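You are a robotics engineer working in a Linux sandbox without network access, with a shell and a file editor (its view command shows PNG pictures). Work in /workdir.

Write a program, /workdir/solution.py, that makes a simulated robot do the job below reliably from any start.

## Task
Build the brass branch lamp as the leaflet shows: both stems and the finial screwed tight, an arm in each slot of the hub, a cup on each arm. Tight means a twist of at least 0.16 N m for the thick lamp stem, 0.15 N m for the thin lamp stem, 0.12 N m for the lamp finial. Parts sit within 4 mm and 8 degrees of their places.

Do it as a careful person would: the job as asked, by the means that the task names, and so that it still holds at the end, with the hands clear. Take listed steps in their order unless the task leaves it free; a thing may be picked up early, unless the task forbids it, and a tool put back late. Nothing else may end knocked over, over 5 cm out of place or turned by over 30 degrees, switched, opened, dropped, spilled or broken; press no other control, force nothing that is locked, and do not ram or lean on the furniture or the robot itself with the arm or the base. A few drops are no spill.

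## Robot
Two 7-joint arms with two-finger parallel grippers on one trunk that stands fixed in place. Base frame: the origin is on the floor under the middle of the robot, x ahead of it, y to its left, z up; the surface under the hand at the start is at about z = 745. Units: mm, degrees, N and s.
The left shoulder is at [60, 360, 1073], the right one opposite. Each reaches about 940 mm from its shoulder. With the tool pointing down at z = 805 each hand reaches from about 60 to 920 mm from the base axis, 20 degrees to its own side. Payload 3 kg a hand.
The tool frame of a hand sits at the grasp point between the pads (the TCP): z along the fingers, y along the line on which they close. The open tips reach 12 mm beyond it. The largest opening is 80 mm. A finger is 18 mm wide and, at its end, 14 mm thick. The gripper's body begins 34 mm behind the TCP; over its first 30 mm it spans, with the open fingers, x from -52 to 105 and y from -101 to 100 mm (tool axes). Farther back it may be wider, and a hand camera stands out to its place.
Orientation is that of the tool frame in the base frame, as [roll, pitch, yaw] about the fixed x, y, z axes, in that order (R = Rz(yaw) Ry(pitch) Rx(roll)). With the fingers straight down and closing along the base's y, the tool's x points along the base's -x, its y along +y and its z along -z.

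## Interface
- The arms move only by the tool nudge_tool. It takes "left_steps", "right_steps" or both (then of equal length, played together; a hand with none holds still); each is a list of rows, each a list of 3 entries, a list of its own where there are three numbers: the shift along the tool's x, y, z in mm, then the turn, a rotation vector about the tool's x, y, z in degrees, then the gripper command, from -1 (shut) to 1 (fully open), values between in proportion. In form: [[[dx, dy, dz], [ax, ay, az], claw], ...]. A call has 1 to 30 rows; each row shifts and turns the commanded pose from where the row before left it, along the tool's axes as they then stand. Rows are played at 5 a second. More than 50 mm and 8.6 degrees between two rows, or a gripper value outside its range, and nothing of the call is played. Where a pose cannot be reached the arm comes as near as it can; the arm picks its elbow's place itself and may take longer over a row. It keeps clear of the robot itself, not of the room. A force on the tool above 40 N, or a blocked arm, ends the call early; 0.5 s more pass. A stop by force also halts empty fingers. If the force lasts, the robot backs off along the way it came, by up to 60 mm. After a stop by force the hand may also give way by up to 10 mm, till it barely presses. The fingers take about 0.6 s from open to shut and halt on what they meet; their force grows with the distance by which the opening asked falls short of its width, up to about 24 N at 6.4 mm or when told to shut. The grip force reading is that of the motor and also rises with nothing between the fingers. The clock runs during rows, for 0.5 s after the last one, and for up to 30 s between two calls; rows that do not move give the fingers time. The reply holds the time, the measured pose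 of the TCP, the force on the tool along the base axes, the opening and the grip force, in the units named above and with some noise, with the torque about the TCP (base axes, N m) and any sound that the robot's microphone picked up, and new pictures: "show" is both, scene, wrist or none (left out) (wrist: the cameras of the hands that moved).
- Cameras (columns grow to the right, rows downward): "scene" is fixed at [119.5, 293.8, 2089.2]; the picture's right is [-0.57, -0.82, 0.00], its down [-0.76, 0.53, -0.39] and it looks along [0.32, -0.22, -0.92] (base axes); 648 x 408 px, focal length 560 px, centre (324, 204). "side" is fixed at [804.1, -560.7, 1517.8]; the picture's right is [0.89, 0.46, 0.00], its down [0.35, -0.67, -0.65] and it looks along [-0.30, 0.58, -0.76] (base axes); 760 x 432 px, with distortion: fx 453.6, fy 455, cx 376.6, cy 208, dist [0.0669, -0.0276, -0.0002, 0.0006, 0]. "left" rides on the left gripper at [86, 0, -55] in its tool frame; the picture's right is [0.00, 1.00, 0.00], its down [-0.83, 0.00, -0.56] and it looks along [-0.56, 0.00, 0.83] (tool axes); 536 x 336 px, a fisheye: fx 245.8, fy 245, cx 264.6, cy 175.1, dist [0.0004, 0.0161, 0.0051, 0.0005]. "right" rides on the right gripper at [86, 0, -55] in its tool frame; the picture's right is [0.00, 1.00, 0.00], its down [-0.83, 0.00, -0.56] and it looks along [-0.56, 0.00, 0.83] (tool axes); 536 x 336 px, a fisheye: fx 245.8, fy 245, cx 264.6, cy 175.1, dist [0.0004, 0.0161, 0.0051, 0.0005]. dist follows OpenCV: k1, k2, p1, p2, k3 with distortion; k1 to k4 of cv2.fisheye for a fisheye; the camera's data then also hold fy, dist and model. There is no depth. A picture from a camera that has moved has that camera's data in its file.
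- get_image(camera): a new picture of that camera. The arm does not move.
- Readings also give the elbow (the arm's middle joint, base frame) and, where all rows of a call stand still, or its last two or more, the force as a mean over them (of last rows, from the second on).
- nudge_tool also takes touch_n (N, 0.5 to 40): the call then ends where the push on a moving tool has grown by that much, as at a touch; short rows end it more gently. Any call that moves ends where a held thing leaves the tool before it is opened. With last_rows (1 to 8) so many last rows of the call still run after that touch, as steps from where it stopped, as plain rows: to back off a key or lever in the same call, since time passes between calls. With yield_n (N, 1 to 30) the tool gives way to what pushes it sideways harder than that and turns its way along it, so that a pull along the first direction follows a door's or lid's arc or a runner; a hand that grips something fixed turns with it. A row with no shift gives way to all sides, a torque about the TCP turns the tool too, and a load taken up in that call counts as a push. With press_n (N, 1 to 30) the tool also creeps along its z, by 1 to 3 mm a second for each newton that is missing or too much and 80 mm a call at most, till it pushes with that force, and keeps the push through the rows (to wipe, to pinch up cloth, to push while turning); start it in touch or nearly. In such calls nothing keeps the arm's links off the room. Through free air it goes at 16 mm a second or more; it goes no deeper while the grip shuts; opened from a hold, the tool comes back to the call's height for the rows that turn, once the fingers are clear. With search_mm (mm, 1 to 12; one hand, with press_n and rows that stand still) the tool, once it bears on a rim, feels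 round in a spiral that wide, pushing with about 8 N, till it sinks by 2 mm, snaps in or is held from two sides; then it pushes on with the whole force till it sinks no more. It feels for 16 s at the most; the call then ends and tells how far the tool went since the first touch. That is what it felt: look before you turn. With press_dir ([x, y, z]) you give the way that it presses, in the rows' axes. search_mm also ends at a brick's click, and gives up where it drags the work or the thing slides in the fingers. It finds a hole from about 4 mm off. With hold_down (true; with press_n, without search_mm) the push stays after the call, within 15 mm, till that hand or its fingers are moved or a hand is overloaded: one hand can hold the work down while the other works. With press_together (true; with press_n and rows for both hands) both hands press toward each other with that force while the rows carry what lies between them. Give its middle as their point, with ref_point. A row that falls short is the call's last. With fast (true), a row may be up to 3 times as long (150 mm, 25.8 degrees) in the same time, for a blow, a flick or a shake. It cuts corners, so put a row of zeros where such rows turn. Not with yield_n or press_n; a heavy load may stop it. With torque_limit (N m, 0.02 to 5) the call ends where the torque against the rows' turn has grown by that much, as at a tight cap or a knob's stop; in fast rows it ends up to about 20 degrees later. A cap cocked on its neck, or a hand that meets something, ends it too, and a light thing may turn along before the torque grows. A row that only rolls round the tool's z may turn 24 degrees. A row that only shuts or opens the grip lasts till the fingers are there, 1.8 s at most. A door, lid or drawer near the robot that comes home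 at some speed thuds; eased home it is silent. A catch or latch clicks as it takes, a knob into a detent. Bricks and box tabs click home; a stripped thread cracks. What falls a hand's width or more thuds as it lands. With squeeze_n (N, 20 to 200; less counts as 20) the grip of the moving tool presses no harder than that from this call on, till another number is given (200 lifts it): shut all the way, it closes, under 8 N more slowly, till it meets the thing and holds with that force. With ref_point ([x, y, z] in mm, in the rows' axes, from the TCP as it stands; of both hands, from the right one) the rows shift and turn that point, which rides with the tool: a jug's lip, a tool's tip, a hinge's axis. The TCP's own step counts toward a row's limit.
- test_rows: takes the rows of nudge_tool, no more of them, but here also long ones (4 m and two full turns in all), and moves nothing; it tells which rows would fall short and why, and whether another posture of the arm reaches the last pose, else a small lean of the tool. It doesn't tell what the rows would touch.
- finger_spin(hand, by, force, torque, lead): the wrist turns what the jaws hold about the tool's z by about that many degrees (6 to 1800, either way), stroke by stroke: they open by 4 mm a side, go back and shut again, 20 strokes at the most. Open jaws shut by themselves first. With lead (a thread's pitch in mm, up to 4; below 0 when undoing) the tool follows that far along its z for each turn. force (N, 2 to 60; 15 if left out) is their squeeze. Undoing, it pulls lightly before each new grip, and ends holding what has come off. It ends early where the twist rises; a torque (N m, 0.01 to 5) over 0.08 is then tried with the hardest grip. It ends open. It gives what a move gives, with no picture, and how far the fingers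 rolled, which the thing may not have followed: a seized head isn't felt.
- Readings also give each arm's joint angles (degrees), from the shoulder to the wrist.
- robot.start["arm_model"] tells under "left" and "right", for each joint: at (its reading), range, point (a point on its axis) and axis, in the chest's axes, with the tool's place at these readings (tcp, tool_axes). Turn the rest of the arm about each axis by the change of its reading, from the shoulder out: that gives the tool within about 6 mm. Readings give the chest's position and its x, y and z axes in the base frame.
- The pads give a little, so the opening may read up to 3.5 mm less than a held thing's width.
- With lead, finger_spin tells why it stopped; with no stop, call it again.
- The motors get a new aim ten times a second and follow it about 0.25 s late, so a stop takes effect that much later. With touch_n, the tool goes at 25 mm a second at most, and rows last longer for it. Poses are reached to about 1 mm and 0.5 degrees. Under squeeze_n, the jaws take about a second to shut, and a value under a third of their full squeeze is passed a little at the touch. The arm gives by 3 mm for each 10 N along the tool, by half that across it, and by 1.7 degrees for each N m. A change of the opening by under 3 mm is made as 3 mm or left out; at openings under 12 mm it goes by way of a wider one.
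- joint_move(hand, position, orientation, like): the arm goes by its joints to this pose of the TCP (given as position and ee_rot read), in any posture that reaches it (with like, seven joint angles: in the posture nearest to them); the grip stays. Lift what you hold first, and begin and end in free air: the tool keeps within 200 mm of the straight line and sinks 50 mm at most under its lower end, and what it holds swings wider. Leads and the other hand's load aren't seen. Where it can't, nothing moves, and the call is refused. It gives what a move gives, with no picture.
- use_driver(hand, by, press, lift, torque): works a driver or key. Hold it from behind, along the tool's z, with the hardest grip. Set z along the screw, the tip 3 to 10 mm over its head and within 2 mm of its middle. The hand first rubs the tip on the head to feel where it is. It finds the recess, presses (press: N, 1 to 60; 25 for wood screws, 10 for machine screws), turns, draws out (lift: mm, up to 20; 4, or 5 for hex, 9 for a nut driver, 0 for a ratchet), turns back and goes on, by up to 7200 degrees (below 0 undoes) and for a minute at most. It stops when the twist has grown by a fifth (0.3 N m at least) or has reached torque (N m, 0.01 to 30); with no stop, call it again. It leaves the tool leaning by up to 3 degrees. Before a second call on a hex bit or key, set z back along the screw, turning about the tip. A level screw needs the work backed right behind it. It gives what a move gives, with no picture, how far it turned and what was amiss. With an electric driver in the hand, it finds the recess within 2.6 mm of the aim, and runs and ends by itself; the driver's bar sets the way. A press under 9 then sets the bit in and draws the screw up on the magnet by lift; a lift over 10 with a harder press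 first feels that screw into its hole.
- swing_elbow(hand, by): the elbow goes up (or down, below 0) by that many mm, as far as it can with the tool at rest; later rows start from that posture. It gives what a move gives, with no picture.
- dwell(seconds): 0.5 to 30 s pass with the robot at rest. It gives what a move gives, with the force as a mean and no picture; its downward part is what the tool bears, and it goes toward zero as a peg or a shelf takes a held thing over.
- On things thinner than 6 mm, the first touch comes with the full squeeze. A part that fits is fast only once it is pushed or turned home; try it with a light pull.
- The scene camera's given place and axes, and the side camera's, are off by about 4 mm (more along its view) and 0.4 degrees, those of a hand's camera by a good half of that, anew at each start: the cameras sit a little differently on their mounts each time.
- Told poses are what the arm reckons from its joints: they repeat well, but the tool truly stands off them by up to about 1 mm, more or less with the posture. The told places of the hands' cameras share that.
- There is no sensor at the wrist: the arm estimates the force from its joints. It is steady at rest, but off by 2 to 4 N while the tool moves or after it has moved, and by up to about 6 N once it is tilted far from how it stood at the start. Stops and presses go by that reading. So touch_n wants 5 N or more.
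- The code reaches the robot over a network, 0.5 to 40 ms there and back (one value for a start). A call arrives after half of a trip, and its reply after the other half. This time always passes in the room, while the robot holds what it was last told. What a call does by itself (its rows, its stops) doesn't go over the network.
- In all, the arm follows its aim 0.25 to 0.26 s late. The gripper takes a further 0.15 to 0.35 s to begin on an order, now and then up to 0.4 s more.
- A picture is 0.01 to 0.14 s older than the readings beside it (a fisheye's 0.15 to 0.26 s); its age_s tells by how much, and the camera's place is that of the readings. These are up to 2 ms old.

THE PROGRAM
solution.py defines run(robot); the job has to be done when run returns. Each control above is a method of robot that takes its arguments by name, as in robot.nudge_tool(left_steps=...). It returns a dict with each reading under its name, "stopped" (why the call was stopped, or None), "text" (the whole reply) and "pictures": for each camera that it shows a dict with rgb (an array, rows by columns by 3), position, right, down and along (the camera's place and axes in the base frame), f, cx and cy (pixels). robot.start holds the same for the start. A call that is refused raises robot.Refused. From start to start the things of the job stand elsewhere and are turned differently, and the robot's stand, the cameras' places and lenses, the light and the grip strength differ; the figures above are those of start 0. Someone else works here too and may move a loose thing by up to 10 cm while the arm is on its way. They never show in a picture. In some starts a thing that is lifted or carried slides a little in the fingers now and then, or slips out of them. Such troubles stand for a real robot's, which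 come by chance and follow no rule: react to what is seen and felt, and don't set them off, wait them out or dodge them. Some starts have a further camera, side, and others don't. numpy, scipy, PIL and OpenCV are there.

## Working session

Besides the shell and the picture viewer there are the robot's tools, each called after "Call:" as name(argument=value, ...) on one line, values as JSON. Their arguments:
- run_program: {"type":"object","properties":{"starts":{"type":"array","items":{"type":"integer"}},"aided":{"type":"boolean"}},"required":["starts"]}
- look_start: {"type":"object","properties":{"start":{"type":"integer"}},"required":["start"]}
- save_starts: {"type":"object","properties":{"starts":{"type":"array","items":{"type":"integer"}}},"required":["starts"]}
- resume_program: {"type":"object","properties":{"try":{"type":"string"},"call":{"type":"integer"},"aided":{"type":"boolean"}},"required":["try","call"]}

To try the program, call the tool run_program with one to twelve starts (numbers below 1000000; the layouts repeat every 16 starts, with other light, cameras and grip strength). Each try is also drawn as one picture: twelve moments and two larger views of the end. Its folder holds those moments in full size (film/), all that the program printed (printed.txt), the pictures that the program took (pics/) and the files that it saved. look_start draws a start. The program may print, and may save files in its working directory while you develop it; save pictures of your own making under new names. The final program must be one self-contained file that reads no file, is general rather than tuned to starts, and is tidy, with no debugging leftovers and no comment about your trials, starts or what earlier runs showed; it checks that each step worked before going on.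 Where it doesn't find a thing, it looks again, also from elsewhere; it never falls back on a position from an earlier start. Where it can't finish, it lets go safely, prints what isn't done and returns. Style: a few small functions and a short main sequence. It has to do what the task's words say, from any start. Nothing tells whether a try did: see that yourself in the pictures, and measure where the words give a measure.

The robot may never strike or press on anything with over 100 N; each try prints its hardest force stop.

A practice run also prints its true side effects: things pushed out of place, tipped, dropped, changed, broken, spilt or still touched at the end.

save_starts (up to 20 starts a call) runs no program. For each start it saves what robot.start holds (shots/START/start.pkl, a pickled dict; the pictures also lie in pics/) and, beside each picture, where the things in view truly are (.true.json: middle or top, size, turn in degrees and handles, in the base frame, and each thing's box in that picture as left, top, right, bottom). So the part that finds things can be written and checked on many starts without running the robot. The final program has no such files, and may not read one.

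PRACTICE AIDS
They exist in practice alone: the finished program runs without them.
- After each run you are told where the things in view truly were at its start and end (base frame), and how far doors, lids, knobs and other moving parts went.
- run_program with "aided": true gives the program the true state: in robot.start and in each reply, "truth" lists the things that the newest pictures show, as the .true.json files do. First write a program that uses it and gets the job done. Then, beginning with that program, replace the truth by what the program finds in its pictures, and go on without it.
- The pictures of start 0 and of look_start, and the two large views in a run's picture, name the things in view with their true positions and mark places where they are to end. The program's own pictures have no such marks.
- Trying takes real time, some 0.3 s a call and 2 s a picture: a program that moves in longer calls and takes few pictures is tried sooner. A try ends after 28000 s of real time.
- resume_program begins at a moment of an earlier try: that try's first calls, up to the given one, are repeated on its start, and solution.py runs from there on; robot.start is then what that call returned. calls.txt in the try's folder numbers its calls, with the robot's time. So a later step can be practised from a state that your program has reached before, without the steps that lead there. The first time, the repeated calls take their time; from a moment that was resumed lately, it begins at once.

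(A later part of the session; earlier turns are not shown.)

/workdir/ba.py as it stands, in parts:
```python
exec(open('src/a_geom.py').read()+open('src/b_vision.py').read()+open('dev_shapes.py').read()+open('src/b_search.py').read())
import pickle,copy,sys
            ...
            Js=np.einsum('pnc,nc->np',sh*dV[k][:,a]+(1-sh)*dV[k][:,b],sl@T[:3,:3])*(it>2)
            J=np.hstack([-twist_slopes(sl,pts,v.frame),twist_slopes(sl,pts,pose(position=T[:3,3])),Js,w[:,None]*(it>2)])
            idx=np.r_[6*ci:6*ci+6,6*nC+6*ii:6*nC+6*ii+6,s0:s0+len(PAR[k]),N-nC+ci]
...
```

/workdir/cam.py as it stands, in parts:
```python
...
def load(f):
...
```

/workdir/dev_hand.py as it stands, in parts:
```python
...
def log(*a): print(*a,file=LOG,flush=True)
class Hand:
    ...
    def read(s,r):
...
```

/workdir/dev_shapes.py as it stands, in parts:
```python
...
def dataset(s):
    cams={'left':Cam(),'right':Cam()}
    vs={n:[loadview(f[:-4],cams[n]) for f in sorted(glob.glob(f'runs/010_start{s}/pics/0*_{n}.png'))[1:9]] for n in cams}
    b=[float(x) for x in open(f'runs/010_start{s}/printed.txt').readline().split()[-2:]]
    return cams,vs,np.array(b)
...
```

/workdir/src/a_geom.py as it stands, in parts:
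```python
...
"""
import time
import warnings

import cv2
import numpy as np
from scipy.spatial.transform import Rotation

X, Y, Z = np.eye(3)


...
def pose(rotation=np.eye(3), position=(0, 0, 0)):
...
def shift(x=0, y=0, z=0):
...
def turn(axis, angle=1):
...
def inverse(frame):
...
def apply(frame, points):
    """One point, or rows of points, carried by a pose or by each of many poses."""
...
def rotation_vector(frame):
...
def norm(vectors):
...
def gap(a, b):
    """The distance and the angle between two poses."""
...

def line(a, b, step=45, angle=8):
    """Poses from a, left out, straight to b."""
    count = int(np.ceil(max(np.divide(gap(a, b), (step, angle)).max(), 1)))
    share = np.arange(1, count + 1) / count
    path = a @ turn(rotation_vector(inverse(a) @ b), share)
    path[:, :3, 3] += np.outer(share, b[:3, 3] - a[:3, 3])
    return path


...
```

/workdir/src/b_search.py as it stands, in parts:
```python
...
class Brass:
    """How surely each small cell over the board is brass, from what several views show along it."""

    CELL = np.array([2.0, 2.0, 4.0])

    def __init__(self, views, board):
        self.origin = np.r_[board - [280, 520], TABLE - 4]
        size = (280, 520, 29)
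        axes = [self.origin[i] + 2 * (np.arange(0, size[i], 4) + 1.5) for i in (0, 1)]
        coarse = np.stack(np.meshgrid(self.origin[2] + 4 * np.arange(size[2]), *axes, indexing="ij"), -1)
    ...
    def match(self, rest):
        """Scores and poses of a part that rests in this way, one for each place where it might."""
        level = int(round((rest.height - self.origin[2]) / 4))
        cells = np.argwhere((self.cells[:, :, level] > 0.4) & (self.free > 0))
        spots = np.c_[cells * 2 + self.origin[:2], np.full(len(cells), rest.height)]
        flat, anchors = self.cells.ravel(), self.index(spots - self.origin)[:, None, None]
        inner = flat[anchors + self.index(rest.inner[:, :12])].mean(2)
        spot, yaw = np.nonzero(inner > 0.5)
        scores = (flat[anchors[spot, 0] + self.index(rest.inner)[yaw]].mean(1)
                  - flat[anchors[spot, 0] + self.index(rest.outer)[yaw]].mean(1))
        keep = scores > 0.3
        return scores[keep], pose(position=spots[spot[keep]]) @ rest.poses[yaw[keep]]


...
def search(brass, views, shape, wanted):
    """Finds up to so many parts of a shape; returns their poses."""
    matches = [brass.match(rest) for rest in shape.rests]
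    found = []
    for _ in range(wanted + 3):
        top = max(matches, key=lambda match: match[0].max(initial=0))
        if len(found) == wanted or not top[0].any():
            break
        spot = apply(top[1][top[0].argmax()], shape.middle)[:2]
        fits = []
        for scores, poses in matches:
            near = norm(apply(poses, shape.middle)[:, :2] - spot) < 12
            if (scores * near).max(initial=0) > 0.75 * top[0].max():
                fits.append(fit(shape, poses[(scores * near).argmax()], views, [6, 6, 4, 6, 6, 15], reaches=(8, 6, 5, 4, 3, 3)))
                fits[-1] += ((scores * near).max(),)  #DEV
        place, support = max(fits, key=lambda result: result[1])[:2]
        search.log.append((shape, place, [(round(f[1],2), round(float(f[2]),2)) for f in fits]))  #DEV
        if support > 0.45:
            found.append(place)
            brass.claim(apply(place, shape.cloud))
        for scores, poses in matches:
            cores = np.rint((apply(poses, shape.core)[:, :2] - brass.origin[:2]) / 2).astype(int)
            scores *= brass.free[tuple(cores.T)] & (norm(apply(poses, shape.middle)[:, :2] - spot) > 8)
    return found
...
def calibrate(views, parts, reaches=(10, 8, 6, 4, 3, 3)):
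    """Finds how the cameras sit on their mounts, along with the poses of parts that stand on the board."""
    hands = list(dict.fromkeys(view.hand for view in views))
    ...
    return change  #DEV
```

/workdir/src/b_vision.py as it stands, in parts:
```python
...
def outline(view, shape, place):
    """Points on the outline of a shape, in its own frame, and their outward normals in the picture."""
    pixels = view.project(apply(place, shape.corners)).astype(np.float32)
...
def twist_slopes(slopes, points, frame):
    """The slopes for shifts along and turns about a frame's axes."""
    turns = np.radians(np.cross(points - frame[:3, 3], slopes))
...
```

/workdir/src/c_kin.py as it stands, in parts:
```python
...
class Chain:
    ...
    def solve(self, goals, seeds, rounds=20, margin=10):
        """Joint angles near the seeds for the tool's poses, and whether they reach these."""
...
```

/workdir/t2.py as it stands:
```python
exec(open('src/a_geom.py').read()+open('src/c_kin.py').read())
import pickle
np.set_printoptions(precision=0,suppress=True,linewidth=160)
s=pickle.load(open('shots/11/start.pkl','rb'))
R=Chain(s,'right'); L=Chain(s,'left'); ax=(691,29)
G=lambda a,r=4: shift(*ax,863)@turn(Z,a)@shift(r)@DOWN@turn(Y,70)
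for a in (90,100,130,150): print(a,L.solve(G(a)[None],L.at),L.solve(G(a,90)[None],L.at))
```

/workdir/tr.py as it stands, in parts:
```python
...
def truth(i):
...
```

View /workdir/v/a.png

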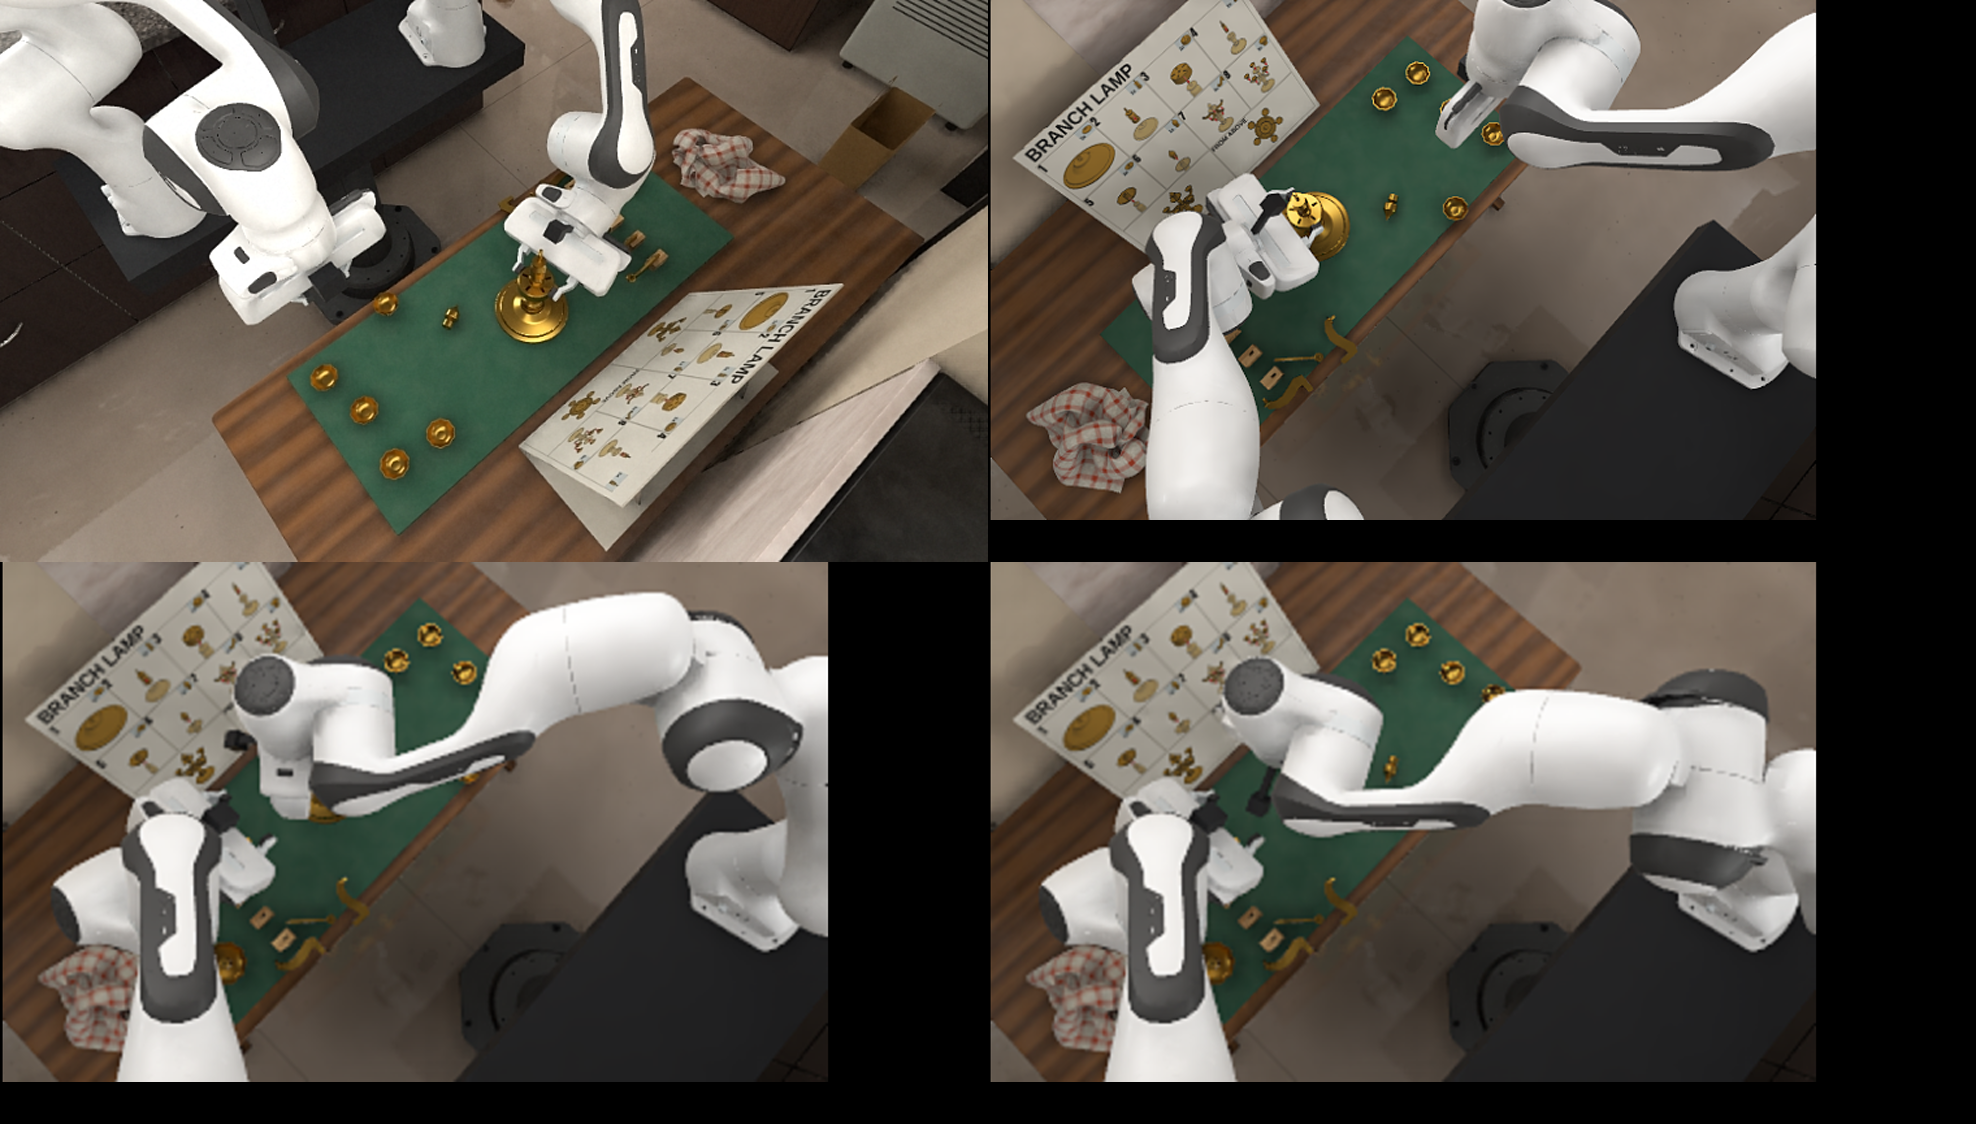

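```bash
cd /workdir && mkdir -p old && cp -r src old/src0 && mv dev_shapes.py ba.py t1.py t2.py t3.py base.py old/ && cd src && rm b_*.py && mv c_kin.py e_kin.py && python3 - <<'E'
s=open('a_geom.py').read()
s=s.replace('''import time
import warnings

import cv2
import numpy as np
from scipy.spatial.transform import Rotation

X, Y, Z = np.eye(3)
''','''import time   #DEV
import warnings

import cv2
import numpy as np
from scipy.spatial import ConvexHull, cKDTree
from scipy.spatial.transform import Rotation

X, Y, Z = np.eye(3)
TABLE, BOARD = 745, 753   # heights of the table and of the green board on it


class Trouble(Exception):
    """A step has not worked."""
''')
a=s.index('def line(')
s=s[:a]+'''def between(a, b, share):
    """The poses at these shares of the straight way from a to b."""
    path = a @ turn(rotation_vector(inverse(a) @ b), share)
    path[..., :3, 3] += np.multiply.outer(share, (b - a)[:3, 3])
    return path


def line(a, b, step=25):
    """Poses from a, left out, straight to b."""
    count = int(np.ceil(max(*np.divide(gap(a, b), (step, 8)), 1)))
    return between(a, b, np.arange(1, count + 1) / count)


def yaws(step):
    return turn(Z, np.arange(0, 360, step))


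DOWN = turn(Y, 180)
'''
open('a_geom.py','w').write(s)
E
cat > b_shapes.py <<'E'


# ---------------------------------------------------------------- shapes

def box(xs, ys, zs):
    return np.array([(x, y, z) for x in xs for y in ys for z in zs], float)


def lathe(profile, sides=24):
    """The convex pieces of a turned part, from its radii and heights."""
    run = np.diff(profile, axis=0)
    hollows = 1 + np.flatnonzero(run[:-1, 0] * run[1:, 1] < run[:-1, 1] * run[1:, 0])
    ends, ring = [0, *hollows, len(run)], apply(yaws(360 / sides), X)
    return [np.vstack([r * ring + z * Z for r, z in profile[a:b + 1]]) for a, b in zip(ends, ends[1:])]


def plates(*outlines):
    return [np.array([(x, y, z) for x, z in corners for y in (-2.1, 2.1)]) for corners in outlines]


def skin(pieces, step):
    """Points on the surface of convex pieces, about a step apart."""
    random, points = np.random.default_rng(0), list(pieces)
    for piece in pieces:
        faces = piece[ConvexHull(piece).simplices]
        areas = norm(np.cross(faces[:, 1] - faces[:, 0], faces[:, 2] - faces[:, 0]))
        chosen = random.choice(len(faces), int(3 * areas.sum() / step ** 2), p=areas / areas.sum())
        points.append((random.dirichlet([0.6] * 3, len(chosen))[:, None] @ faces[chosen])[:, 0])
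    points = np.vstack(points)
    return points[np.unique(np.floor(points / step), axis=0, return_index=True)[1]]


class Outline:
    """Convex pieces, as a camera sees them: brass, or dark on brass."""

    def __init__(self, pieces, dark=False):
        self.pieces, self.dark, self.corners = pieces, dark, np.vstack(pieces)
        ends = np.cumsum([len(piece) for piece in pieces])
        self.spans = list(zip([0, *ends], ends))
        self.middle = (self.corners.min(0) + self.corners.max(0)) / 2


class Shape(Outline):
    """A kind of part.

    rests:   its attitudes when it lies about; core is a point well inside it
    grasps:  poses of the tool on it and the widths there; seating counts the first ones, which may seat it
    step:    the turn about its axis after which it looks the same
    seat:    how far above its carrier it sits; entry is how far it slides down to get there
    thread:  how far it is then screwed down; twist is the torque that it needs, in N m
    """

    def __init__(self, name, pieces, core, rests, grasps, seating=1, step=15, seat=0, entry=0, thread=0, twist=0):
        super().__init__(pieces)
        self.name, self.core, self.rests, self.step = name, np.array(core, float), rests, step
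        self.seat, self.entry, self.thread, self.twist = seat, entry, thread, twist
        self.cloud, self.turns = skin(pieces, 3.5), yaws(step)
        self.grasps, self.widths = (np.array(column) for column in zip(*grasps))
        self.seating = np.arange(len(grasps)) < seating


def leaning(*angles):
    return list(turn(Y, np.array(angles)))


def across(height, width, *leans):
    """Grasps across a turned part: from its top (a lean of 0), its side or its bottom."""
    return [(shift(z=height) @ lean @ DOWN, width) for lean in leaning(*leans)]


def by_faces(x, z, *leans, sides=(0, 180)):
    """Grasps on the two faces of an arm, with the camera toward its tab (side 0) or toward its pin."""
    return [(shift(x, 0, z) @ lean @ turn(Z, side) @ DOWN, 4.2) for lean in leaning(*leans) for side in sides]


def by_edges(x, z, slope, width, *leans):
    """Grasps on two edges of an arm, from either face."""
    return [(shift(x, 0, z) @ turn(Y, slope) @ turn(X, face) @ shift(z=6) @ lean @ turn(Z, side) @ DOWN, width)
            for lean in leaning(*leans) for face in (90, -90) for side in (0, 180)]


FOOT = Shape("foot", lathe([(65.5, 0), (66.1, 5), (61, 8), (40, 14), (15, 26), (18, 28), (18, 32), (4.5, 32), (4.5, 41)], 48),
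             (0, 0, 5), leaning(0), across(38, 36, 0))
THICK = Shape("thick stem", lathe([(17.9, 0), (17.9, 10.6), (9.6, 15.7), (16.1, 23), (16.1, 42.9), (9.1, 51), (16.9, 56.2),
                                   (16.9, 60.2), (3.9, 60.2), (3.9, 89.7)]),
              (0, 0, 30), leaning(0, 90), across(61, 33.8, 0) + across(31, 32.2, -90, 90),
              seat=32, entry=9, thread=5, twist=0.16)
HUB = Shape("hub", lathe([(29.8, 0), (29.8, 20), (28.1, 21.7)], 40),
            (0, 0, 11), leaning(0, 180, 90), across(16, 60, 0) + across(6, 60, 180) + across(11, 60, -90, 90),
            seat=60, entry=30)
THIN = Shape("thin stem", lathe([(11.9, 0), (11.9, 10.5), (7.2, 16.5), (12.2, 23.7), (12.2, 43.5), (6.1, 52.1), (11, 59.3),
                                 (11, 62.5), (3, 62.5), (3, 94.2)]),
             (0, 0, 33), leaning(0, 90), across(66, 22, 0) + across(33, 24.5, -90, 90),
             seat=22, entry=8, thread=6, twist=0.15)
DISH = Shape("dish", lathe([(20.6, 0), (30.7, 7.5), (37, 13.8)], 10) + lathe([(9, 0), (9, 24)]),
             (0, 0, 10), leaning(0, 162), across(25, 18, 0) + across(7, 70, 180, 162),
             step=36, seat=62, entry=32)
FINIAL = Shape("finial", lathe([(8.8, 0), (8.8, 10.6), (6.2, 13.3), (12.2, 18.4), (12.2, 30), (3.9, 41.2), (1.2, 47.8)]),
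               (0, 0, 24), leaning(0, 92), across(29, 24.5, 0) + across(3, 17.6, -90, 90),
               seat=24, entry=8, thread=6, twist=0.12)
CUP = Shape("cup", lathe([(12, 0), (12, 1.6), (6.5, 4), (6.5, 8)]) + lathe([(6.7, 8), (13.5, 12.1), (19.1, 18.9), (22, 26.6)], 10),
            (0, 0, 20), leaning(0, 180, 66), across(26, 42, 0) + across(1, 24, 180, -66, -90, 90),
            step=36, seat=12, entry=10.5)

PIN = shift(x=32)   # where an arm carries its cup
ARM_SEATING = [grasp for x, z, lean in [(13, 1, 20), (11, 1, 24), (10, 1, 28), (8, 2, 33), (6, 3, 40)]
               for grasp in by_faces(x, z, lean, sides=[180])]
ARM = Shape("arm", plates([(-43, -3.9), (-43, -19.3), (-41.4, -22.5), (-34.4, -22.5), (-32.8, -19.3), (-32.8, -3.9)],
                          [(-43, -3.9), (-43, 10.4), (-28.2, 15.5), (-13.3, 10), (-23.9, -3.9)],
                          [(-23.9, -3.9), (-13.3, 10), (4.8, 4.6), (5.5, -12.8), (-10.8, -9.5)],
                          [(4.8, 4.6), (17.7, 5.5), (21.8, -8.9), (5.5, -12.8)],
                          [(17.7, 5.5), (24.7, 9.5), (37.3, 9.5), (36, 2.2), (21.8, -8.9)])
            + [apply(PIN, piece) for piece in lathe([(7.7, 9.5), (7.7, 12), (3, 12), (3, 20.2), (1.5, 22.4)], 16)],
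            (-3, 0, -3), leaning(2, 14) + list(turn(X, np.array([90, -90]))),
            ARM_SEATING + by_faces(8, 0, 0, 12) + by_faces(-10, 3, 0, -25) + by_faces(-24, 9, -25, -45) + by_faces(-36, 3, -100)
            + by_edges(-15, 1.5, 21, 17.5, 0, -25) + by_edges(-3, -2, 14, 17.5, 0, -25) + by_edges(12, -3, -9, 16.5, 0),
            seating=len(ARM_SEATING), step=360, entry=18.6)

SLOTS = Outline(list(apply(yaws(72), box((15, 26), (-2.5, 2.5), [22]))), dark=True)
IN_SLOTS = yaws(72) @ shift(58.4, 0, 25.9)   # the poses of the arms on the hub
COLUMN = [THICK, HUB, THIN, DISH, FINIAL]
KIT = {FOOT: 1, DISH: 1, HUB: 1, THICK: 1, CUP: 5, THIN: 1, ARM: 5, FINIAL: 1}
E
cat > c_vision.py <<'E'


# ---------------------------------------------------------------- pictures

MOUNT = pose(np.transpose([[0, 1, 0], [-0.829, 0, -0.559], [-0.559, 0, 0.829]]), [86, 0, -55])
BRASS_COLOUR = np.array([0.76, 0.6, 0.25])
BRASS, DARK = 3, 4   # a view's layers after red, green and blue


class View:
    """One picture of a hand's camera, with the balls that stand for the robot blanked out."""

    def __init__(self, picture, hand, balls=np.zeros((0, 4))):
        self.hand = hand
        self.told = pose(np.transpose([picture[k] for k in ("right", "down", "along")]), picture["position"])
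        self.focal = np.array([picture["f"], picture["fy"]])
        self.centre = np.array([picture["cx"], picture["cy"]])
        self.bend = np.r_[picture["dist"][3::-1], 1]
        rgb = cv2.GaussianBlur(picture["rgb"].astype(np.float32), (0, 0), 0.5)
        red, green, blue = cv2.split(rgb + 3)
        brass = 0.5 + (np.minimum(0.58 * green, 0.8 * green - 0.21 * red) - blue) / green / 0.2
        dark = 2 - 3 * red / cv2.morphologyEx(red, cv2.MORPH_CLOSE, np.ones((21, 21)))
        self.layers = np.dstack([rgb, np.clip(brass, 0, 1), np.clip(dark, 0, 1)])
        rows, columns = np.indices(green.shape)
        self.open = np.uint8(np.hypot(columns - self.centre[0], rows - self.centre[1]) < 1.12 * self.focal[0])
        self.open[[0, 1, -2, -1]] = self.open[:, [0, 1, -2, -1]] = 0
        offsets = balls[:, :3] - self.frame[:3, 3]
        ahead = offsets @ self.frame[:3, 2] > 35
        sizes = self.focal[0] * balls[ahead, 3] / norm(offsets[ahead])
        for x, y, size in np.rint(np.c_[self.project(balls[ahead, :3]), sizes]).astype(int).tolist():
            cv2.circle(self.open, (x, y), size, 0, -1)

    @property
    def frame(self):
        return self.told @ self.hand.camera_error

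    def project(self, points):
        frame = self.frame
        local = (points - frame[:3, 3]) @ frame[:3, :3]
        off = np.hypot(local[..., 0], local[..., 1]) + 1e-9
        angle = np.arctan2(off, local[..., 2])
        scale = angle * np.polyval(self.bend, np.minimum(angle, 1.4) ** 2) / off
        return self.centre + self.focal * local[..., :2] * scale[..., None]


def sample(layers, pixels):
    return cv2.remap(np.ascontiguousarray(layers), pixels.astype(np.float32), None, cv2.INTER_LINEAR)


def rim(view, shape, place):
    """Points on the outline of a shape, in its own frame, and their outward normals in the picture."""
    pixels = view.project(apply(place, shape.corners)).astype(np.float32)
    hulls = [first + cv2.convexHull(pixels[first:last], returnPoints=False)[:, 0] for first, last in shape.spans]
    tail, head = np.concatenate(hulls), np.concatenate([np.roll(hull, -1) for hull in hulls])
    run = pixels[head] - pixels[tail]
    length = norm(run) + 1e-9
    normals = run[:, ::-1] * [1, -1] / length[:, None]
    ends = np.cumsum(length)
    marks = np.arange(0, ends[-1], max(2, ends[-1] / 900))
    edge = np.searchsorted(ends, marks)
    share = ((ends[edge] - marks) / length[edge])[:, None]
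    spots = pixels[head[edge]] - share * run[edge]
    beyond = (spots + 0.2 * normals[edge]) @ normals.T - (pixels[tail] * normals).sum(1)
    starts = np.cumsum([0] + [len(hull) for hull in hulls[:-1]])
    keep = (np.maximum.reduceat(beyond, starts, axis=1).min(1) > 0) & (sample(view.open, spots[None])[0] > 0)
    edge, share = edge[keep], share[keep]
    rim.last = tail[edge], head[edge], share   #DEV
    return share * shape.corners[tail[edge]] + (1 - share) * shape.corners[head[edge]], normals[edge]


def find_edges(view, pixels, normals, reach, dark):
    """How far along each normal the shape ends, whether that edge is plain, and whether brass hides it."""
    offsets = np.arange(-reach - 2, reach + 2.1, 0.5)
    spots = pixels[:, None] + offsets[:, None] * normals[:, None]
    profile = sample(view.layers, spots)
    change = profile[:, 5:-3, :3] - profile[:, 3:-5, :3]
    gleam = 0 if dark else change @ BRASS_COLOUR
    change = np.sqrt(np.maximum((change ** 2).sum(2) - 0.9 * gleam ** 2, 0))
    inside = profile[..., DARK if dark else BRASS]
    step = np.maximum(inside[:, :-8], inside[:, 2:-6]) - np.minimum(inside[:, 8:], inside[:, 6:-2])
    score = change / (change.max(1, keepdims=True) + 1e-6) * np.clip(2 * step - 0.4, 0, 1)
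    score /= 1 + (offsets[4:-4] / (1.5 * reach)) ** 2
    best = np.clip(score.argmax(1), 1, score.shape[1] - 2)
    before, peak, after = (score[np.arange(len(best)), best + i] for i in (-1, 0, 1))
    fine = np.clip((after - before) / (2 * (2 * peak - before - after) + 1e-6), -1, 1)
    middle = len(offsets) // 2
    hidden = profile[:, middle - 3:middle + 5, BRASS].min(1) > 0.5
    return offsets[4 + best] + 0.5 * fine, peak > 0.3, hidden


def measure(view, shape, place, reach):
    """Weighted errors along an outline, their slopes and points, and how many points match and how many should."""
    local, normals = rim(view, shape, place)
    if not len(local):
        return np.zeros(0), np.zeros((0, 3)), local, 0, 0
    points = apply(place, local)
    pixels = view.project(points + np.vstack([np.zeros(3), 0.1 * np.eye(3)])[:, None])
    error, plain, hidden = find_edges(view, pixels[0], normals, reach, shape.dark)
    weight = plain / np.sqrt(1 + (error / (0.22 * reach)) ** 2) / (0.4 + 0.2 * reach)
    weight *= np.clip(2.4 - 2 * np.abs(error) / reach, 0, 1)
    slopes = ((pixels[1:] - pixels[0]) * normals).sum(2).T / 0.1
    good = plain & (np.abs(error) < 1.3)
    measure.last = pixels[0], normals, error, weight   #DEV
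    return weight * error, weight[:, None] * slopes, points, good.sum(), (good | ~hidden).sum()


def change_slopes(slopes, points, frame):
    """The slopes for shifts along and turns about a frame's axes."""
    turns = np.radians(np.cross(points - frame[:3, 3], slopes))
    return np.hstack([slopes @ frame[:3, :3], turns @ frame[:3, :3]])


def changed(change):
    return shift(*change[:3]) @ turn(change[3:])


def fit(shape, guess, views, doubt, axes=np.eye(4), start=np.zeros(6), reaches=(8, 6, 5, 4, 3, 3)):
    """Fits an outline to the views; returns its pose and the share of it that matches.

    doubt is the uncertainty of the guess along and about the axes.
    """
    pivot = pose(axes[:3, :3], apply(guess, shape.middle))
    prior, change = np.diag(np.array(doubt, float) ** -2), start
    for reach in reaches:
        place = pivot @ changed(change) @ inverse(pivot) @ guess
        errors, slopes, points, good, seen = zip(*[measure(view, shape, place, reach) for view in views])
        slopes = change_slopes(np.vstack(slopes), np.vstack(points), pivot @ shift(*change[:3]))
        change = change + np.linalg.solve(slopes.T @ slopes + prior, slopes.T @ np.concatenate(errors) - prior @ change)
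    return pivot @ changed(change) @ inverse(pivot) @ guess, sum(good) / (sum(seen) + 12)


def locate(shape, guess, views, doubt, axes=np.eye(4)):
    """Like fit, but where the outline matches badly it also starts from poses round the guess."""
    best = fit(shape, guess, views, doubt, axes)
    for start in np.random.default_rng(0).uniform(-2.5, 2.5, (24, 6)) * doubt:
        if best[1] > 0.72:
            break
        other = fit(shape, guess, views, doubt, axes, start)
        best = other if other[1] > best[1] + 0.04 else best
    return best
E
cat > d_search.py <<'E'


# ---------------------------------------------------------------- finding the parts

class Brass:
    """How surely each small cell over the board is brass, from what several views show along it."""

    CELL = np.array([2.0, 2.0, 4.0])

    def __init__(self, views, board):
        self.origin = np.r_[board - [300, 600], TABLE - 4]
        size = (300, 600, 29)
        axes = [self.origin[i] + 2 * (np.arange(0, size[i], 4) + 1.5) for i in (0, 1)]
        coarse = np.stack(np.meshgrid(self.origin[2] + 4 * np.arange(size[2]), *axes, indexing="ij"), -1)
        total, count = np.zeros((2, size[2], size[0], size[1]), np.float32)
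        for view in views:
            brass = cv2.dilate(view.layers[..., BRASS], np.ones((2, 2))) * view.open
            layers = np.dstack([brass, view.open]).astype(np.float32)
            for level, pixels in enumerate(view.project(coarse[..., [1, 2, 0]]).astype(np.float32)):
                seen = sample(layers, cv2.resize(pixels, None, fx=4, fy=4))
                total[level] += seen[..., 0]
                count[level] += seen[..., 1]
        self.cells = np.ascontiguousarray(np.moveaxis((total / np.maximum(count, 2)) ** 2, 0, 2))
        self.free = np.zeros(size[:2], bool)
        self.free[45:240, 45:-45] = True

    def index(self, offsets):
        return np.rint(offsets / self.CELL).astype(int) @ (np.array(self.cells.strides) // 4)

    def columns(self, points):
        return tuple(np.rint((points[:, :2] - self.origin[:2]) / 2).astype(int).T)

    def claim(self, shape, place):
        for x, y in zip(*self.columns(apply(place, shape.cloud))):
            self.free[max(x - 1, 0):x + 2, max(y - 1, 0):y + 2] = False

    def match(self, shape, attitude, floor):
        """Scores and poses of a part that rests in this way, one for each place where it might."""
        core = apply(attitude, shape.core)
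        points = apply(attitude, shape.cloud) - core
        around = np.vstack(apply(yaws(45), 5 * X)[:, None] + points)
        around = around[cKDTree(points[:, :2]).query(around[:, :2])[0] > 4.3]
        turns = turn(Z, np.arange(0, shape.step if abs(attitude[2, 2]) > 0.9999 else 360, 8))
        inner, outer = (self.index(apply(turns, np.random.default_rng(0).choice(p, 70))) for p in (points, around))
        height = floor - points[:, 2].min()
        cells = np.argwhere((self.cells[:, :, round((height - self.origin[2]) / 4)] > 0.4) & self.free)
        spots = np.c_[cells * 2 + self.origin[:2], np.full(len(cells), height)]
        flat, anchors = self.cells.ravel(), self.index(spots - self.origin)[:, None]
        spot, yaw = np.nonzero(flat[anchors[..., None] + inner[:, :12]].mean(2) > 0.45)
        scores = flat[anchors[spot] + inner[yaw]].mean(1) - flat[anchors[spot] + outer[yaw]].mean(1)
        keep = scores > 0.25
        return scores[keep], pose(position=spots[spot[keep]]) @ turns[yaw[keep]] @ shift(*-core) @ attitude


FLAT, ASKEW = [6, 6, 0.5, 0.5, 0.5, 15], [6, 6, 4, 7, 7, 15]


def fit_resting(shape, guess, views):
    """Fits a part that rests flat, or else one that leans on something."""
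    flat, askew = fit(shape, guess, views, FLAT), fit(shape, guess, views, ASKEW)
    return askew if askew[1] > flat[1] + 0.06 else flat


def search(brass, views, shape, wanted, floors=(BOARD,)):
    """Finds up to so many parts of a shape; returns their poses."""
    matches = [brass.match(shape, attitude, floor) for attitude in shape.rests for floor in floors]
    found = []
    for _ in range(wanted + 5):
        scores, poses = max(matches, key=lambda match: match[0].max(initial=0))
        if len(found) == wanted or not scores.any():
            break
        spot, top = apply(poses[scores.argmax()], shape.middle)[:2], scores.max()
        fits = []
        for scores, poses in matches:
            near = scores * (norm(apply(poses, shape.middle)[:, :2] - spot) < 12)
            if near.max(initial=0) > 0.7 * top:
                fits.append(fit_resting(shape, poses[near.argmax()], views))
        place, support = max(fits, key=lambda result: result[1])
        search.log.append((shape, place, [round(float(f[1]), 2) for f in fits], top))  #DEV
        if support > 0.58:
            found.append(place)
            brass.claim(shape, place)
        for scores, poses in matches:
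            scores *= brass.free[brass.columns(apply(poses, shape.core))]
            scores *= norm(apply(poses, shape.middle)[:, :2] - spot) > 8
    return found
search.log = []  #DEV


def landmarks(brass):
    """Rough poses of the round parts that stand upright on the board."""
    found = []
    for shape in (FOOT, DISH, HUB, THICK, CUP):
        scores, poses = brass.match(shape, np.eye(4), BOARD)
        for _ in range(KIT[shape]):
            if scores.max(initial=0) > 0.5:
                found.append((shape, poses[scores.argmax()]))
                brass.claim(*found[-1])
                scores *= norm(poses[:, :2, 3] - found[-1][1][:2, 3]) > 35
    return found


def calibrate(views, parts):
    """Finds how the cameras sit on their mounts, along with the poses of parts that stand on the board."""
    hands = list(dict.fromkeys(view.hand for view in views))
    prior = np.diag(np.array([3, 3, 4, 0.4, 0.4, 0.4] * len(hands) + [9, 9, 0.1, 0.1, 0.1, 20] * len(parts)) ** -2.0)
    change = np.zeros((len(hands) + len(parts), 6))
    for reach in (14, 12, 10, 8, 6, 4, 3, 3):
        normal, pull = prior.copy(), -prior @ change.ravel()
        for number, (shape, place) in enumerate(parts, len(hands)):
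            place = shift(*change[number, :3]) @ place @ turn(change[number, 3:])
            for view in views:
                errors, slopes, points, good, seen = measure(view, shape, place, reach)
                if reach < 5 and good < 0.5 * seen:
                    continue
                rows = np.zeros((len(errors),) + change.shape)
                rows[:, number] = change_slopes(slopes, points, pose(position=place[:3, 3]))
                rows[:, hands.index(view.hand)] = -change_slopes(slopes, points, view.frame)
                rows = rows.reshape(len(errors), change.size)
                normal += rows.T @ rows
                pull += rows.T @ errors
        change += np.linalg.solve(normal, pull).reshape(-1, 6)
        for hand, error in zip(hands, change):
            hand.camera_error = changed(error)
    return change  #DEV
E
cat > f_body.py <<'E'


# ---------------------------------------------------------------- the room that a hand takes

BODY = np.array([[(-30, 30), (-102, 102), (-150, -34)],     # palm
                 [(-52, 0), (-18, 18), (-85, -45)],         # plug
                 [(65, 105), (-22, 22), (-78, -34)],        # camera
                 [(0, 85), (-12, 12), (-105, -60)],         # its bracket
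                 [(-45, 45), (-45, 45), (-262, -90)]])      # wrist
FINGER = np.array([[(-9, 9), (0, 15), (-7, 12)], [(-10, 10), (6, 27), (-34, -7)]])
BODY_SKIN, FINGER_SKIN = skin([box(*b) for b in BODY], 11), skin([box(*b) for b in FINGER], 3.5)
PLAY = 8   # how far each finger opens beyond what it is to take


def finger_points(width, points=FINGER_SKIN):
    one = points + width / 2 * Y
    return np.vstack([one, one * [1, -1, 1]])


def hand_room(tools, widths, balls, play=PLAY):
    """How near a hand at each of these poses comes to the balls, with its fingers shut to a width or opened."""
    local = inverse(tools)[:, :3].astype(np.float32) @ np.c_[balls[:, :3], np.ones(len(balls))].T.astype(np.float32)
    x, y, z = local[:, 0], np.abs(local[:, 1]), local[:, 2]
    beside = y - np.float32(np.reshape(widths, (-1, 1)) / 2)
    beside -= np.clip(beside - 10, 0, play)
    room = np.full(x.shape, 99 + balls[:, 3], np.float32)
    for boxes, offsets in ((BODY, (x, y, z)), (FINGER, (x, beside, z))):
        for limits in boxes.tolist():
            outside = [np.maximum(low - along, along - high) for along, (low, high) in zip(offsets, limits)]
            np.minimum(room, np.maximum(np.maximum(*outside[:2]), outside[2]), out=room)
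    return (room - np.float32(balls[:, 3])).min(1, initial=99)


def as_balls(points, radius=0):
    return np.c_[points, np.full(len(points), radius)]
E
cd .. && cat > dev.py <<'E'
import glob,json,pickle,sys,os
def source(last='z'):
    return ''.join(open(f).read() for f in sorted(glob.glob('/workdir/src/*.py')) if os.path.basename(f)[0]<=last)
exec(compile(source(os.environ.get('LAST','z')),'<src>','exec'))
from tr import truth
from mont import mont
np.set_printoptions(precision=2,suppress=True,linewidth=170)
class Cam:
    def __init__(s,e=None): s.camera_error=np.eye(4) if e is None else changed(np.array(e))
def loadview(f,cam,w=80):
    d=json.load(open(f+'.json')); d['rgb']=cv2.imread(f+'.png')[:,:,::-1].copy()
    T=pose(np.transpose([d[k] for k in ("right","down","along")]),d["position"])@inverse(MOUNT)
    v=View(d,cam,np.vstack([as_balls(apply(T,finger_points(w)),3),as_balls(apply(T,BODY_SKIN),8)])); v.name=f
    return v
def draw(v,items,s=3,roi=None,reach=3):
    im=cv2.resize((255*(np.clip(v.layers[...,2::-1],0,255)/255)**.7*(0.6+0.4*v.open[...,None])).astype('uint8'),None,fx=s,fy=s,interpolation=cv2.INTER_CUBIC)
    for sh,T in items:
        if not measure(v,sh,T,reach)[0].size: continue
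        px,n,e,w=measure.last
        for p,nn,ee,ww in zip(px,n,e,w):
            cv2.circle(im,tuple(np.rint((p+.5)*s-.5).astype(int)),1 if s>2 else 0,(255,255,0) if ww>0 and abs(ee)<1.3 else (0,0,255),-1)
    if roi is not None:
        c=np.rint(v.project(np.array(roi[0],float))*s).astype(int); h=roi[1]
        im=np.pad(im,((1000,1000),(1000,1000),(0,0)))[c[1]+1000-h:c[1]+1000+h,c[0]+1000-h:c[0]+1000+h]
    return im
def dataset(s):
    cams={'left':Cam(),'right':Cam()}
    vs={n:[loadview(f[:-4],cams[n]) for f in sorted(glob.glob(f'runs/010_start{s}/pics/0*_{n}.png'))[1:9]] for n in cams}
    b=[float(x) for x in open(f'runs/010_start{s}/printed.txt').readline().split()[-2:]]
    return cams,vs,np.array(b)
def tmatch(s,k,c):
    k=k.split()[0]
    ts=[t for t in truth(s%16) if k in t['name'].replace('lamp ','').split()]
    if not ts: return None
    return min(ts,key=lambda t:norm(np.array(t['centre'])-c))
E
cat > t1.py <<'E'
from dev import *
res={}
for s in map(int,sys.argv[1:]):
    cams,vs,b=dataset(s); allv=vs['left']+vs['right']; over=vs['left'][:4]+vs['right'][:4]
    t=time.time(); br=Brass(over,b); t1=time.time()
    parts=landmarks(br); t2=time.time()
    for sub in ([0,1,2,3],[0,1,2,3,5],[0,1,2,3,5,7]):
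        for c in cams.values(): c.camera_error=np.eye(4)
        print('      ',calibrate([vs[n][i] for n in vs for i in sub],parts)[:2].ravel())
    for c in cams.values(): c.camera_error=np.eye(4)
    t2=time.time();ch=calibrate(allv,parts); t3=time.time(); print('%3d %2d'%(s,len(parts)),ch[:2].ravel())
    search.log.clear(); br=Brass(over,b)
    parts=[(k.name,T) for k in KIT for T in search(br,over,k,KIT[k],(BOARD,771) if k is ARM else (BOARD,))]; print('  times %.1f %.1f %.1f'%(t1-t,t3-t2,time.time()-t3),len(parts))
    for sh,T,f,top in search.log:
        c=apply(T,sh.middle); tt=tmatch(s,sh.name,c)
        if tt is None: continue
        d=c-tt['centre']; tilt=np.degrees(np.arccos(T[2,2]))
        if len(sys.argv)<3 or norm(d)>2.5 or max(f)<.7 or abs(tilt-tt['tilt'])>5: print('   ',sh.name,c.round(),d,'tilt %.0f'%tilt,tt['tilt'],f,'%.2f'%top)
    res[s]=(ch[:2],parts)
pickle.dump(res,open('v/res.pkl','wb'))
E
time python3 t1.py 1 2 4 6 7 8 9 11 12 13 14 15
```

```text
       [-2.11 -0.48  0.38  0.29 -0.14  0.    0.28  0.07  5.41 -0.04  0.05 -0.1 ]
       [ 0.19 -0.12  0.91  0.13 -0.13  0.06  3.35  0.3   5.83 -0.12  0.06 -0.06]
       [-0.49  0.42  1.04  0.23 -0.13  0.13  3.38 -0.23  5.75 -0.2   0.02 -0.04]
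  1  7 [-0.42  0.18  1.07  0.17 -0.13  0.12  3.41  0.11  5.64 -0.13  0.    0.03]
  times 0.6 0.4 2.2 16
    arm [ 630. -300.  772.] [ 110.21 -374.95   15.93] tilt 84 88 [0.23, 0.29] 0.45
       [ 0.32  1.67  1.11 -0.11  0.09  0.09 -0.24  2.07 -3.8  -0.38  0.01  0.35]
       [-0.77  0.14  0.44  0.02  0.09  0.05 -1.05  1.31 -4.44 -0.15  0.01  0.32]
       [-1.05 -0.25  0.65 -0.02  0.1  -0.   -1.2   1.73 -4.39 -0.11  0.04  0.32]
  2  8 [-1.04 -0.04  0.74  0.01  0.1   0.   -1.32  1.64 -4.38 -0.13  0.03  0.36]
  times 0.5 0.5 2.2 16
    dish [599. 495. 767.] [0.17 0.49 1.8 ] tilt 180 0 [0.94, 0.95] 0.92
    hub [524. -47. 763.] [ 0.07 -0.57 -0.62] tilt 180 0 [0.86, 0.87] 0.69
       [-0.04 -0.22  1.06 -0.14 -0.06  0.36 -0.35  0.74 -0.37 -0.24 -0.03  0.17]
       [ 0.84 -0.18  1.05 -0.18 -0.06  0.34  0.18  1.5  -0.14 -0.15  0.02  0.15]
       [ 0.66 -0.46  1.3  -0.27 -0.04  0.34  0.25  2.07 -0.1  -0.06  0.03  0.17]
  4  8 [ 0.88 -0.12  1.52 -0.2  -0.09  0.33  0.21  1.78 -0.27 -0.12  0.02  0.19]
  times 0.5 0.5 2.8 16
    dish [523. 389. 768.] [ 0.71 -0.26  2.64] tilt 179 0 [0.9, 0.91] 0.91
    hub [597. -62. 763.] [-0.29 -0.9  -0.99] tilt 180 0 [0.94, 0.94] 0.60
    thin stem [463. 239. 763.] [-67.81 349.97 -36.91] tilt 74 0 [0.3] 0.56
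    thin stem [460. 261. 765.] [-70.88 372.49 -34.9 ] tilt 90 0 [0.26] 0.54
    thin stem [413. 287. 765.] [-117.84  398.06  -35.12] tilt 90 0 [0.28] 0.53
    arm [ 524. -132.  784.] [  37.6  -280.89   25.89] tilt 5 90 [0.4, 0.24, 0.34] 0.49
       [ 0.33  2.41 -2.    0.16  0.16 -0.17 -0.02  0.33 -1.37  0.   -0.09  0.08]
       [-0.43  1.87 -1.89  0.12  0.18 -0.18 -0.07  0.12 -1.4   0.07 -0.1   0.09]
       [-0.8   2.05 -1.55  0.21  0.19 -0.22 -0.21  0.46 -1.19  0.09 -0.07  0.09]
  6  8 [-0.88  1.97 -1.67  0.18  0.21 -0.21 -0.18  0.25 -1.31  0.04 -0.1   0.14]
  times 0.5 0.5 2.7 16
    hub [ 651. -122.  763.] [ 0.23 -0.14 -1.06] tilt 180 0 [0.92, 0.92] 0.56
    arm [719. 227. 779.] [-1.82  0.46  2.62] tilt 104 2 [0.46, 0.3, 0.47, 0.49] 0.52
    arm [719. 230. 779.] [-2.06  2.58  2.98] tilt 107 2 [0.51] 0.52
    arm [723. 246. 775.] [ 2.27 18.98 -1.37] tilt 76 2 [0.34, 0.47] 0.46
       [ 1.26  5.05  0.2  -0.1   0.13  0.09 -1.68  1.67  0.87 -0.2   0.18 -0.08]
       [ 0.47  4.22 -0.04 -0.04  0.13  0.07 -1.97  0.54  0.48 -0.21  0.17 -0.08]
       [ 0.39  4.32  0.1  -0.01  0.14  0.05 -2.02  0.83  0.5  -0.18  0.19 -0.08]
  7  8 [ 0.4   4.32  0.02 -0.03  0.14  0.06 -2.23  1.13  0.44 -0.12  0.21 -0.05]
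  times 0.5 0.5 3.2 15
    cup [ 688. -288.  767.] [-0.93  0.51  1.23] tilt 7 0 [0.75, 0.6, 0.54] 0.81
    arm [ 607. -100.  772.] [  79.23 -277.27   14.3 ] tilt 76 90 [0.34, 0.43, 0.43, 0.39] 0.47
    arm [ 570. -311.  761.] [  42.18 -487.63    2.53] tilt 90 90 [0.21, 0.15] 0.45
    arm [619. -90. 762.] [  91.04 -266.73    4.26] tilt 83 90 [0.34, 0.28, 0.33, 0.29] 0.43
    arm [619. -90. 762.] [  91.04 -266.73    4.26] tilt 83 90 [0.28, 0.34, 0.33, 0.24] 0.42
    arm [ 702. -300.  776.] [ 174.48 -477.03   17.97] tilt 85 90 [0.29, 0.3] 0.42
    arm [ 605. -102.  772.] [  77.08 -278.5    14.1 ] tilt 78 90 [0.37, 0.34, 0.4, 0.29, 0.24] 0.41
       [-0.77  1.04 -3.67 -0.07  0.48  0.18 -1.43  0.33 -3.69 -0.03  0.37  0.05]
       [ 0.15  0.11 -3.69 -0.13  0.51  0.16  0.31 -0.23 -3.79 -0.03  0.35  0.03]
       [-0.7   0.54 -3.35 -0.04  0.53  0.19  0.18 -0.37 -3.67 -0.06  0.32  0.05]
  8  9 [-0.41  0.38 -3.16 -0.08  0.47  0.18  0.24 -0.28 -3.78 -0.04  0.29  0.09]
  times 0.4 0.6 2.1 16
    dish [539. 379. 767.] [ 0.16 -0.3   1.78] tilt 180 0 [0.95, 0.96] 0.91
    hub [ 704. -219.  763.] [-0.89 -1.01 -1.17] tilt 179 0 [0.92, 0.93] 0.53
    thin stem [ 669. -377.  766.] [ -3.66 -30.98   0.6 ] tilt 90 90 [0.53] 0.52
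       [ 1.95  1.69  1.5   0.09 -0.04  0.03 -0.17  0.88 -3.15 -0.24 -0.16 -0.12]
       [ 2.55  0.37  1.06  0.17 -0.04  0.03  0.75 -0.32 -3.64 -0.11 -0.12 -0.11]
       [ 2.63  0.65  1.03  0.21 -0.04  0.02  0.54 -0.39 -3.64 -0.16 -0.11 -0.1 ]
  9  9 [ 2.76  0.46  1.06  0.16 -0.07  0.04  0.36 -0.27 -3.54 -0.13 -0.1  -0.07]
  times 0.5 0.6 2.3 16
       [ 0.94  2.33  3.88 -0.02  0.24  0.18 -1.48  0.55 -0.07 -0.12  0.2   0.31]
       [-0.74  2.06  3.91 -0.04  0.27  0.17 -2.85  0.64 -0.17 -0.05  0.2   0.31]
       [-0.8   2.3   4.03 -0.01  0.26  0.2  -2.74  0.54 -0.23 -0.08  0.19  0.31]
 11  9 [-0.56  2.13  4.14 -0.06  0.22  0.18 -2.65  0.62 -0.37 -0.07  0.15  0.33]
  times 0.5 0.6 2.9 15
    dish [596. 366. 767.] [0.35 0.22 2.29] tilt 179 0 [0.96, 0.97] 0.92
    thin stem [514. 283. 765.] [-117.33  443.51  -35.08] tilt 90 0 [0.21] 0.61
    arm [769. 228. 778.] [-1.79  1.39  2.14] tilt 90 2 [0.33, 0.44] 0.53
    arm [773. 216. 775.] [  1.62 -11.    -1.16] tilt 2 2 [0.47, 0.4, 0.24, 0.44, 0.47] 0.50
    arm [772. 245. 777.] [ 1.06 17.81  1.32] tilt 77 2 [0.44] 0.45
    arm [ 574. -342.  764.] [  55.8  -484.95    8.47] tilt 91 91 [0.25, 0.23] 0.44
    arm [ 622. -116.  767.] [ 103.73 -259.26   11.4 ] tilt 14 91 [0.36, 0.2, 0.17, 0.25, 0.25] 0.44
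    arm [567. -85. 778.] [  49.03 -227.74   22.08] tilt 90 91 [0.2, 0.23] 0.43
       [ 0.44  3.07 -6.91 -0.39  0.09 -0.12  0.55  0.91 -0.85 -0.25 -0.37  0.04]
       [-0.15  1.16 -8.12 -0.14  0.08 -0.17 -0.55 -0.46 -1.88  0.07 -0.3   0.01]
       [-0.22  0.76 -8.02 -0.23  0.09 -0.21 -0.7  -0.34 -1.92  0.03 -0.27  0.02]
 12  7 [-0.21  0.95 -8.13 -0.2   0.1  -0.19 -0.58 -0.52 -2.03 -0.01 -0.32  0.04]
  times 0.5 0.4 2.4 16
    dish [524. 453. 768.] [0.28 0.89 2.67] tilt 179 0 [0.9, 0.91] 0.91
    hub [592. -42. 763.] [ 0.46 -0.57 -0.85] tilt 180 0 [0.85, 0.85] 0.48
    arm [ 504. -257.  761.] [  45.3  -399.39    2.53] tilt 90 90 [0.23, 0.19] 0.45
    arm [ 421. -234.  760.] [ -38.15 -375.57    2.44] tilt 90 90 [0.16] 0.45
    arm [ 412. -235.  760.] [ -47.04 -377.18    2.45] tilt 90 90 [0.19] 0.43
       [-0.35  1.72 -1.58 -0.06  0.02  0.05  0.18  0.97  3.26 -0.25  0.01  0.26]
       [-0.32 -0.25 -2.49  0.17  0.01  0.04  0.4  -0.77  2.35  0.06  0.06  0.29]
       [-0.61  0.38 -2.24  0.27  0.01  0.08  0.4  -0.78  2.32  0.06  0.05  0.32]
 13  8 [-0.51  0.14 -2.21  0.2  -0.02  0.1   0.24 -0.75  2.13  0.04  0.07  0.34]
  times 0.5 0.5 2.1 16
    dish [557. 472. 767.] [0.31 0.48 2.31] tilt 179 0 [0.94, 0.95] 0.92
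       [ 1.39  0.89  2.64 -0.06  0.24  0.16 -1.18  1.32  3.16 -0.18 -0.11  0.31]
       [ 0.81 -0.37  1.92  0.02  0.26  0.14 -1.72  0.56  2.6  -0.03 -0.07  0.28]
       [ 0.87 -0.58  2.04  0.05  0.25  0.05 -1.77  0.59  2.75 -0.06 -0.07  0.27]
 14  8 [ 0.69 -0.63  2.06  0.03  0.28  0.07 -2.03  0.86  2.74  0.   -0.05  0.29]
  times 0.5 0.4 2.9 15
    arm [670. 279. 778.] [-1.3   1.94  1.59] tilt 105 2 [0.29, 0.5] 0.55
    arm [672. 265. 775.] [  0.83 -11.76  -1.32] tilt 2 2 [0.48, 0.34, 0.45, 0.45] 0.52
    arm [ 482. -312.  760.] [  65.02 -444.3     3.45] tilt 90 105 [0.21, 0.15] 0.47
    arm [674. 296. 774.] [ 2.81 19.43 -1.94] tilt 77 2 [0.26, 0.45] 0.44
    arm [673. 262. 774.] [  1.83 -15.32  -1.69] tilt 12 2 [0.48, 0.49, 0.31, 0.21, 0.43, 0.28] 0.42
    arm [ 593. -284.  773.] [ 175.98 -416.43   16.24] tilt 92 105 [0.2, 0.26] 0.42
       [ 3.76  5.72  1.02 -0.02 -0.05  0.   -2.5   2.12  3.62 -0.45 -0.01 -0.21]
       [ 2.51  2.52 -0.62  0.35 -0.02 -0.05 -3.13 -0.68  2.03 -0.04  0.01 -0.22]
       [ 2.28  1.79 -0.84  0.25  0.01 -0.08 -2.96 -0.86  1.88 -0.04 -0.02 -0.22]
 15  8 [ 2.33  1.78 -0.89  0.23  0.01 -0.08 -2.92 -1.26  1.71 -0.16 -0.03 -0.19]
  times 0.4 0.5 2.2 16
real	0m56.401s
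user	1m6.153s
sys	0m3.325s
```

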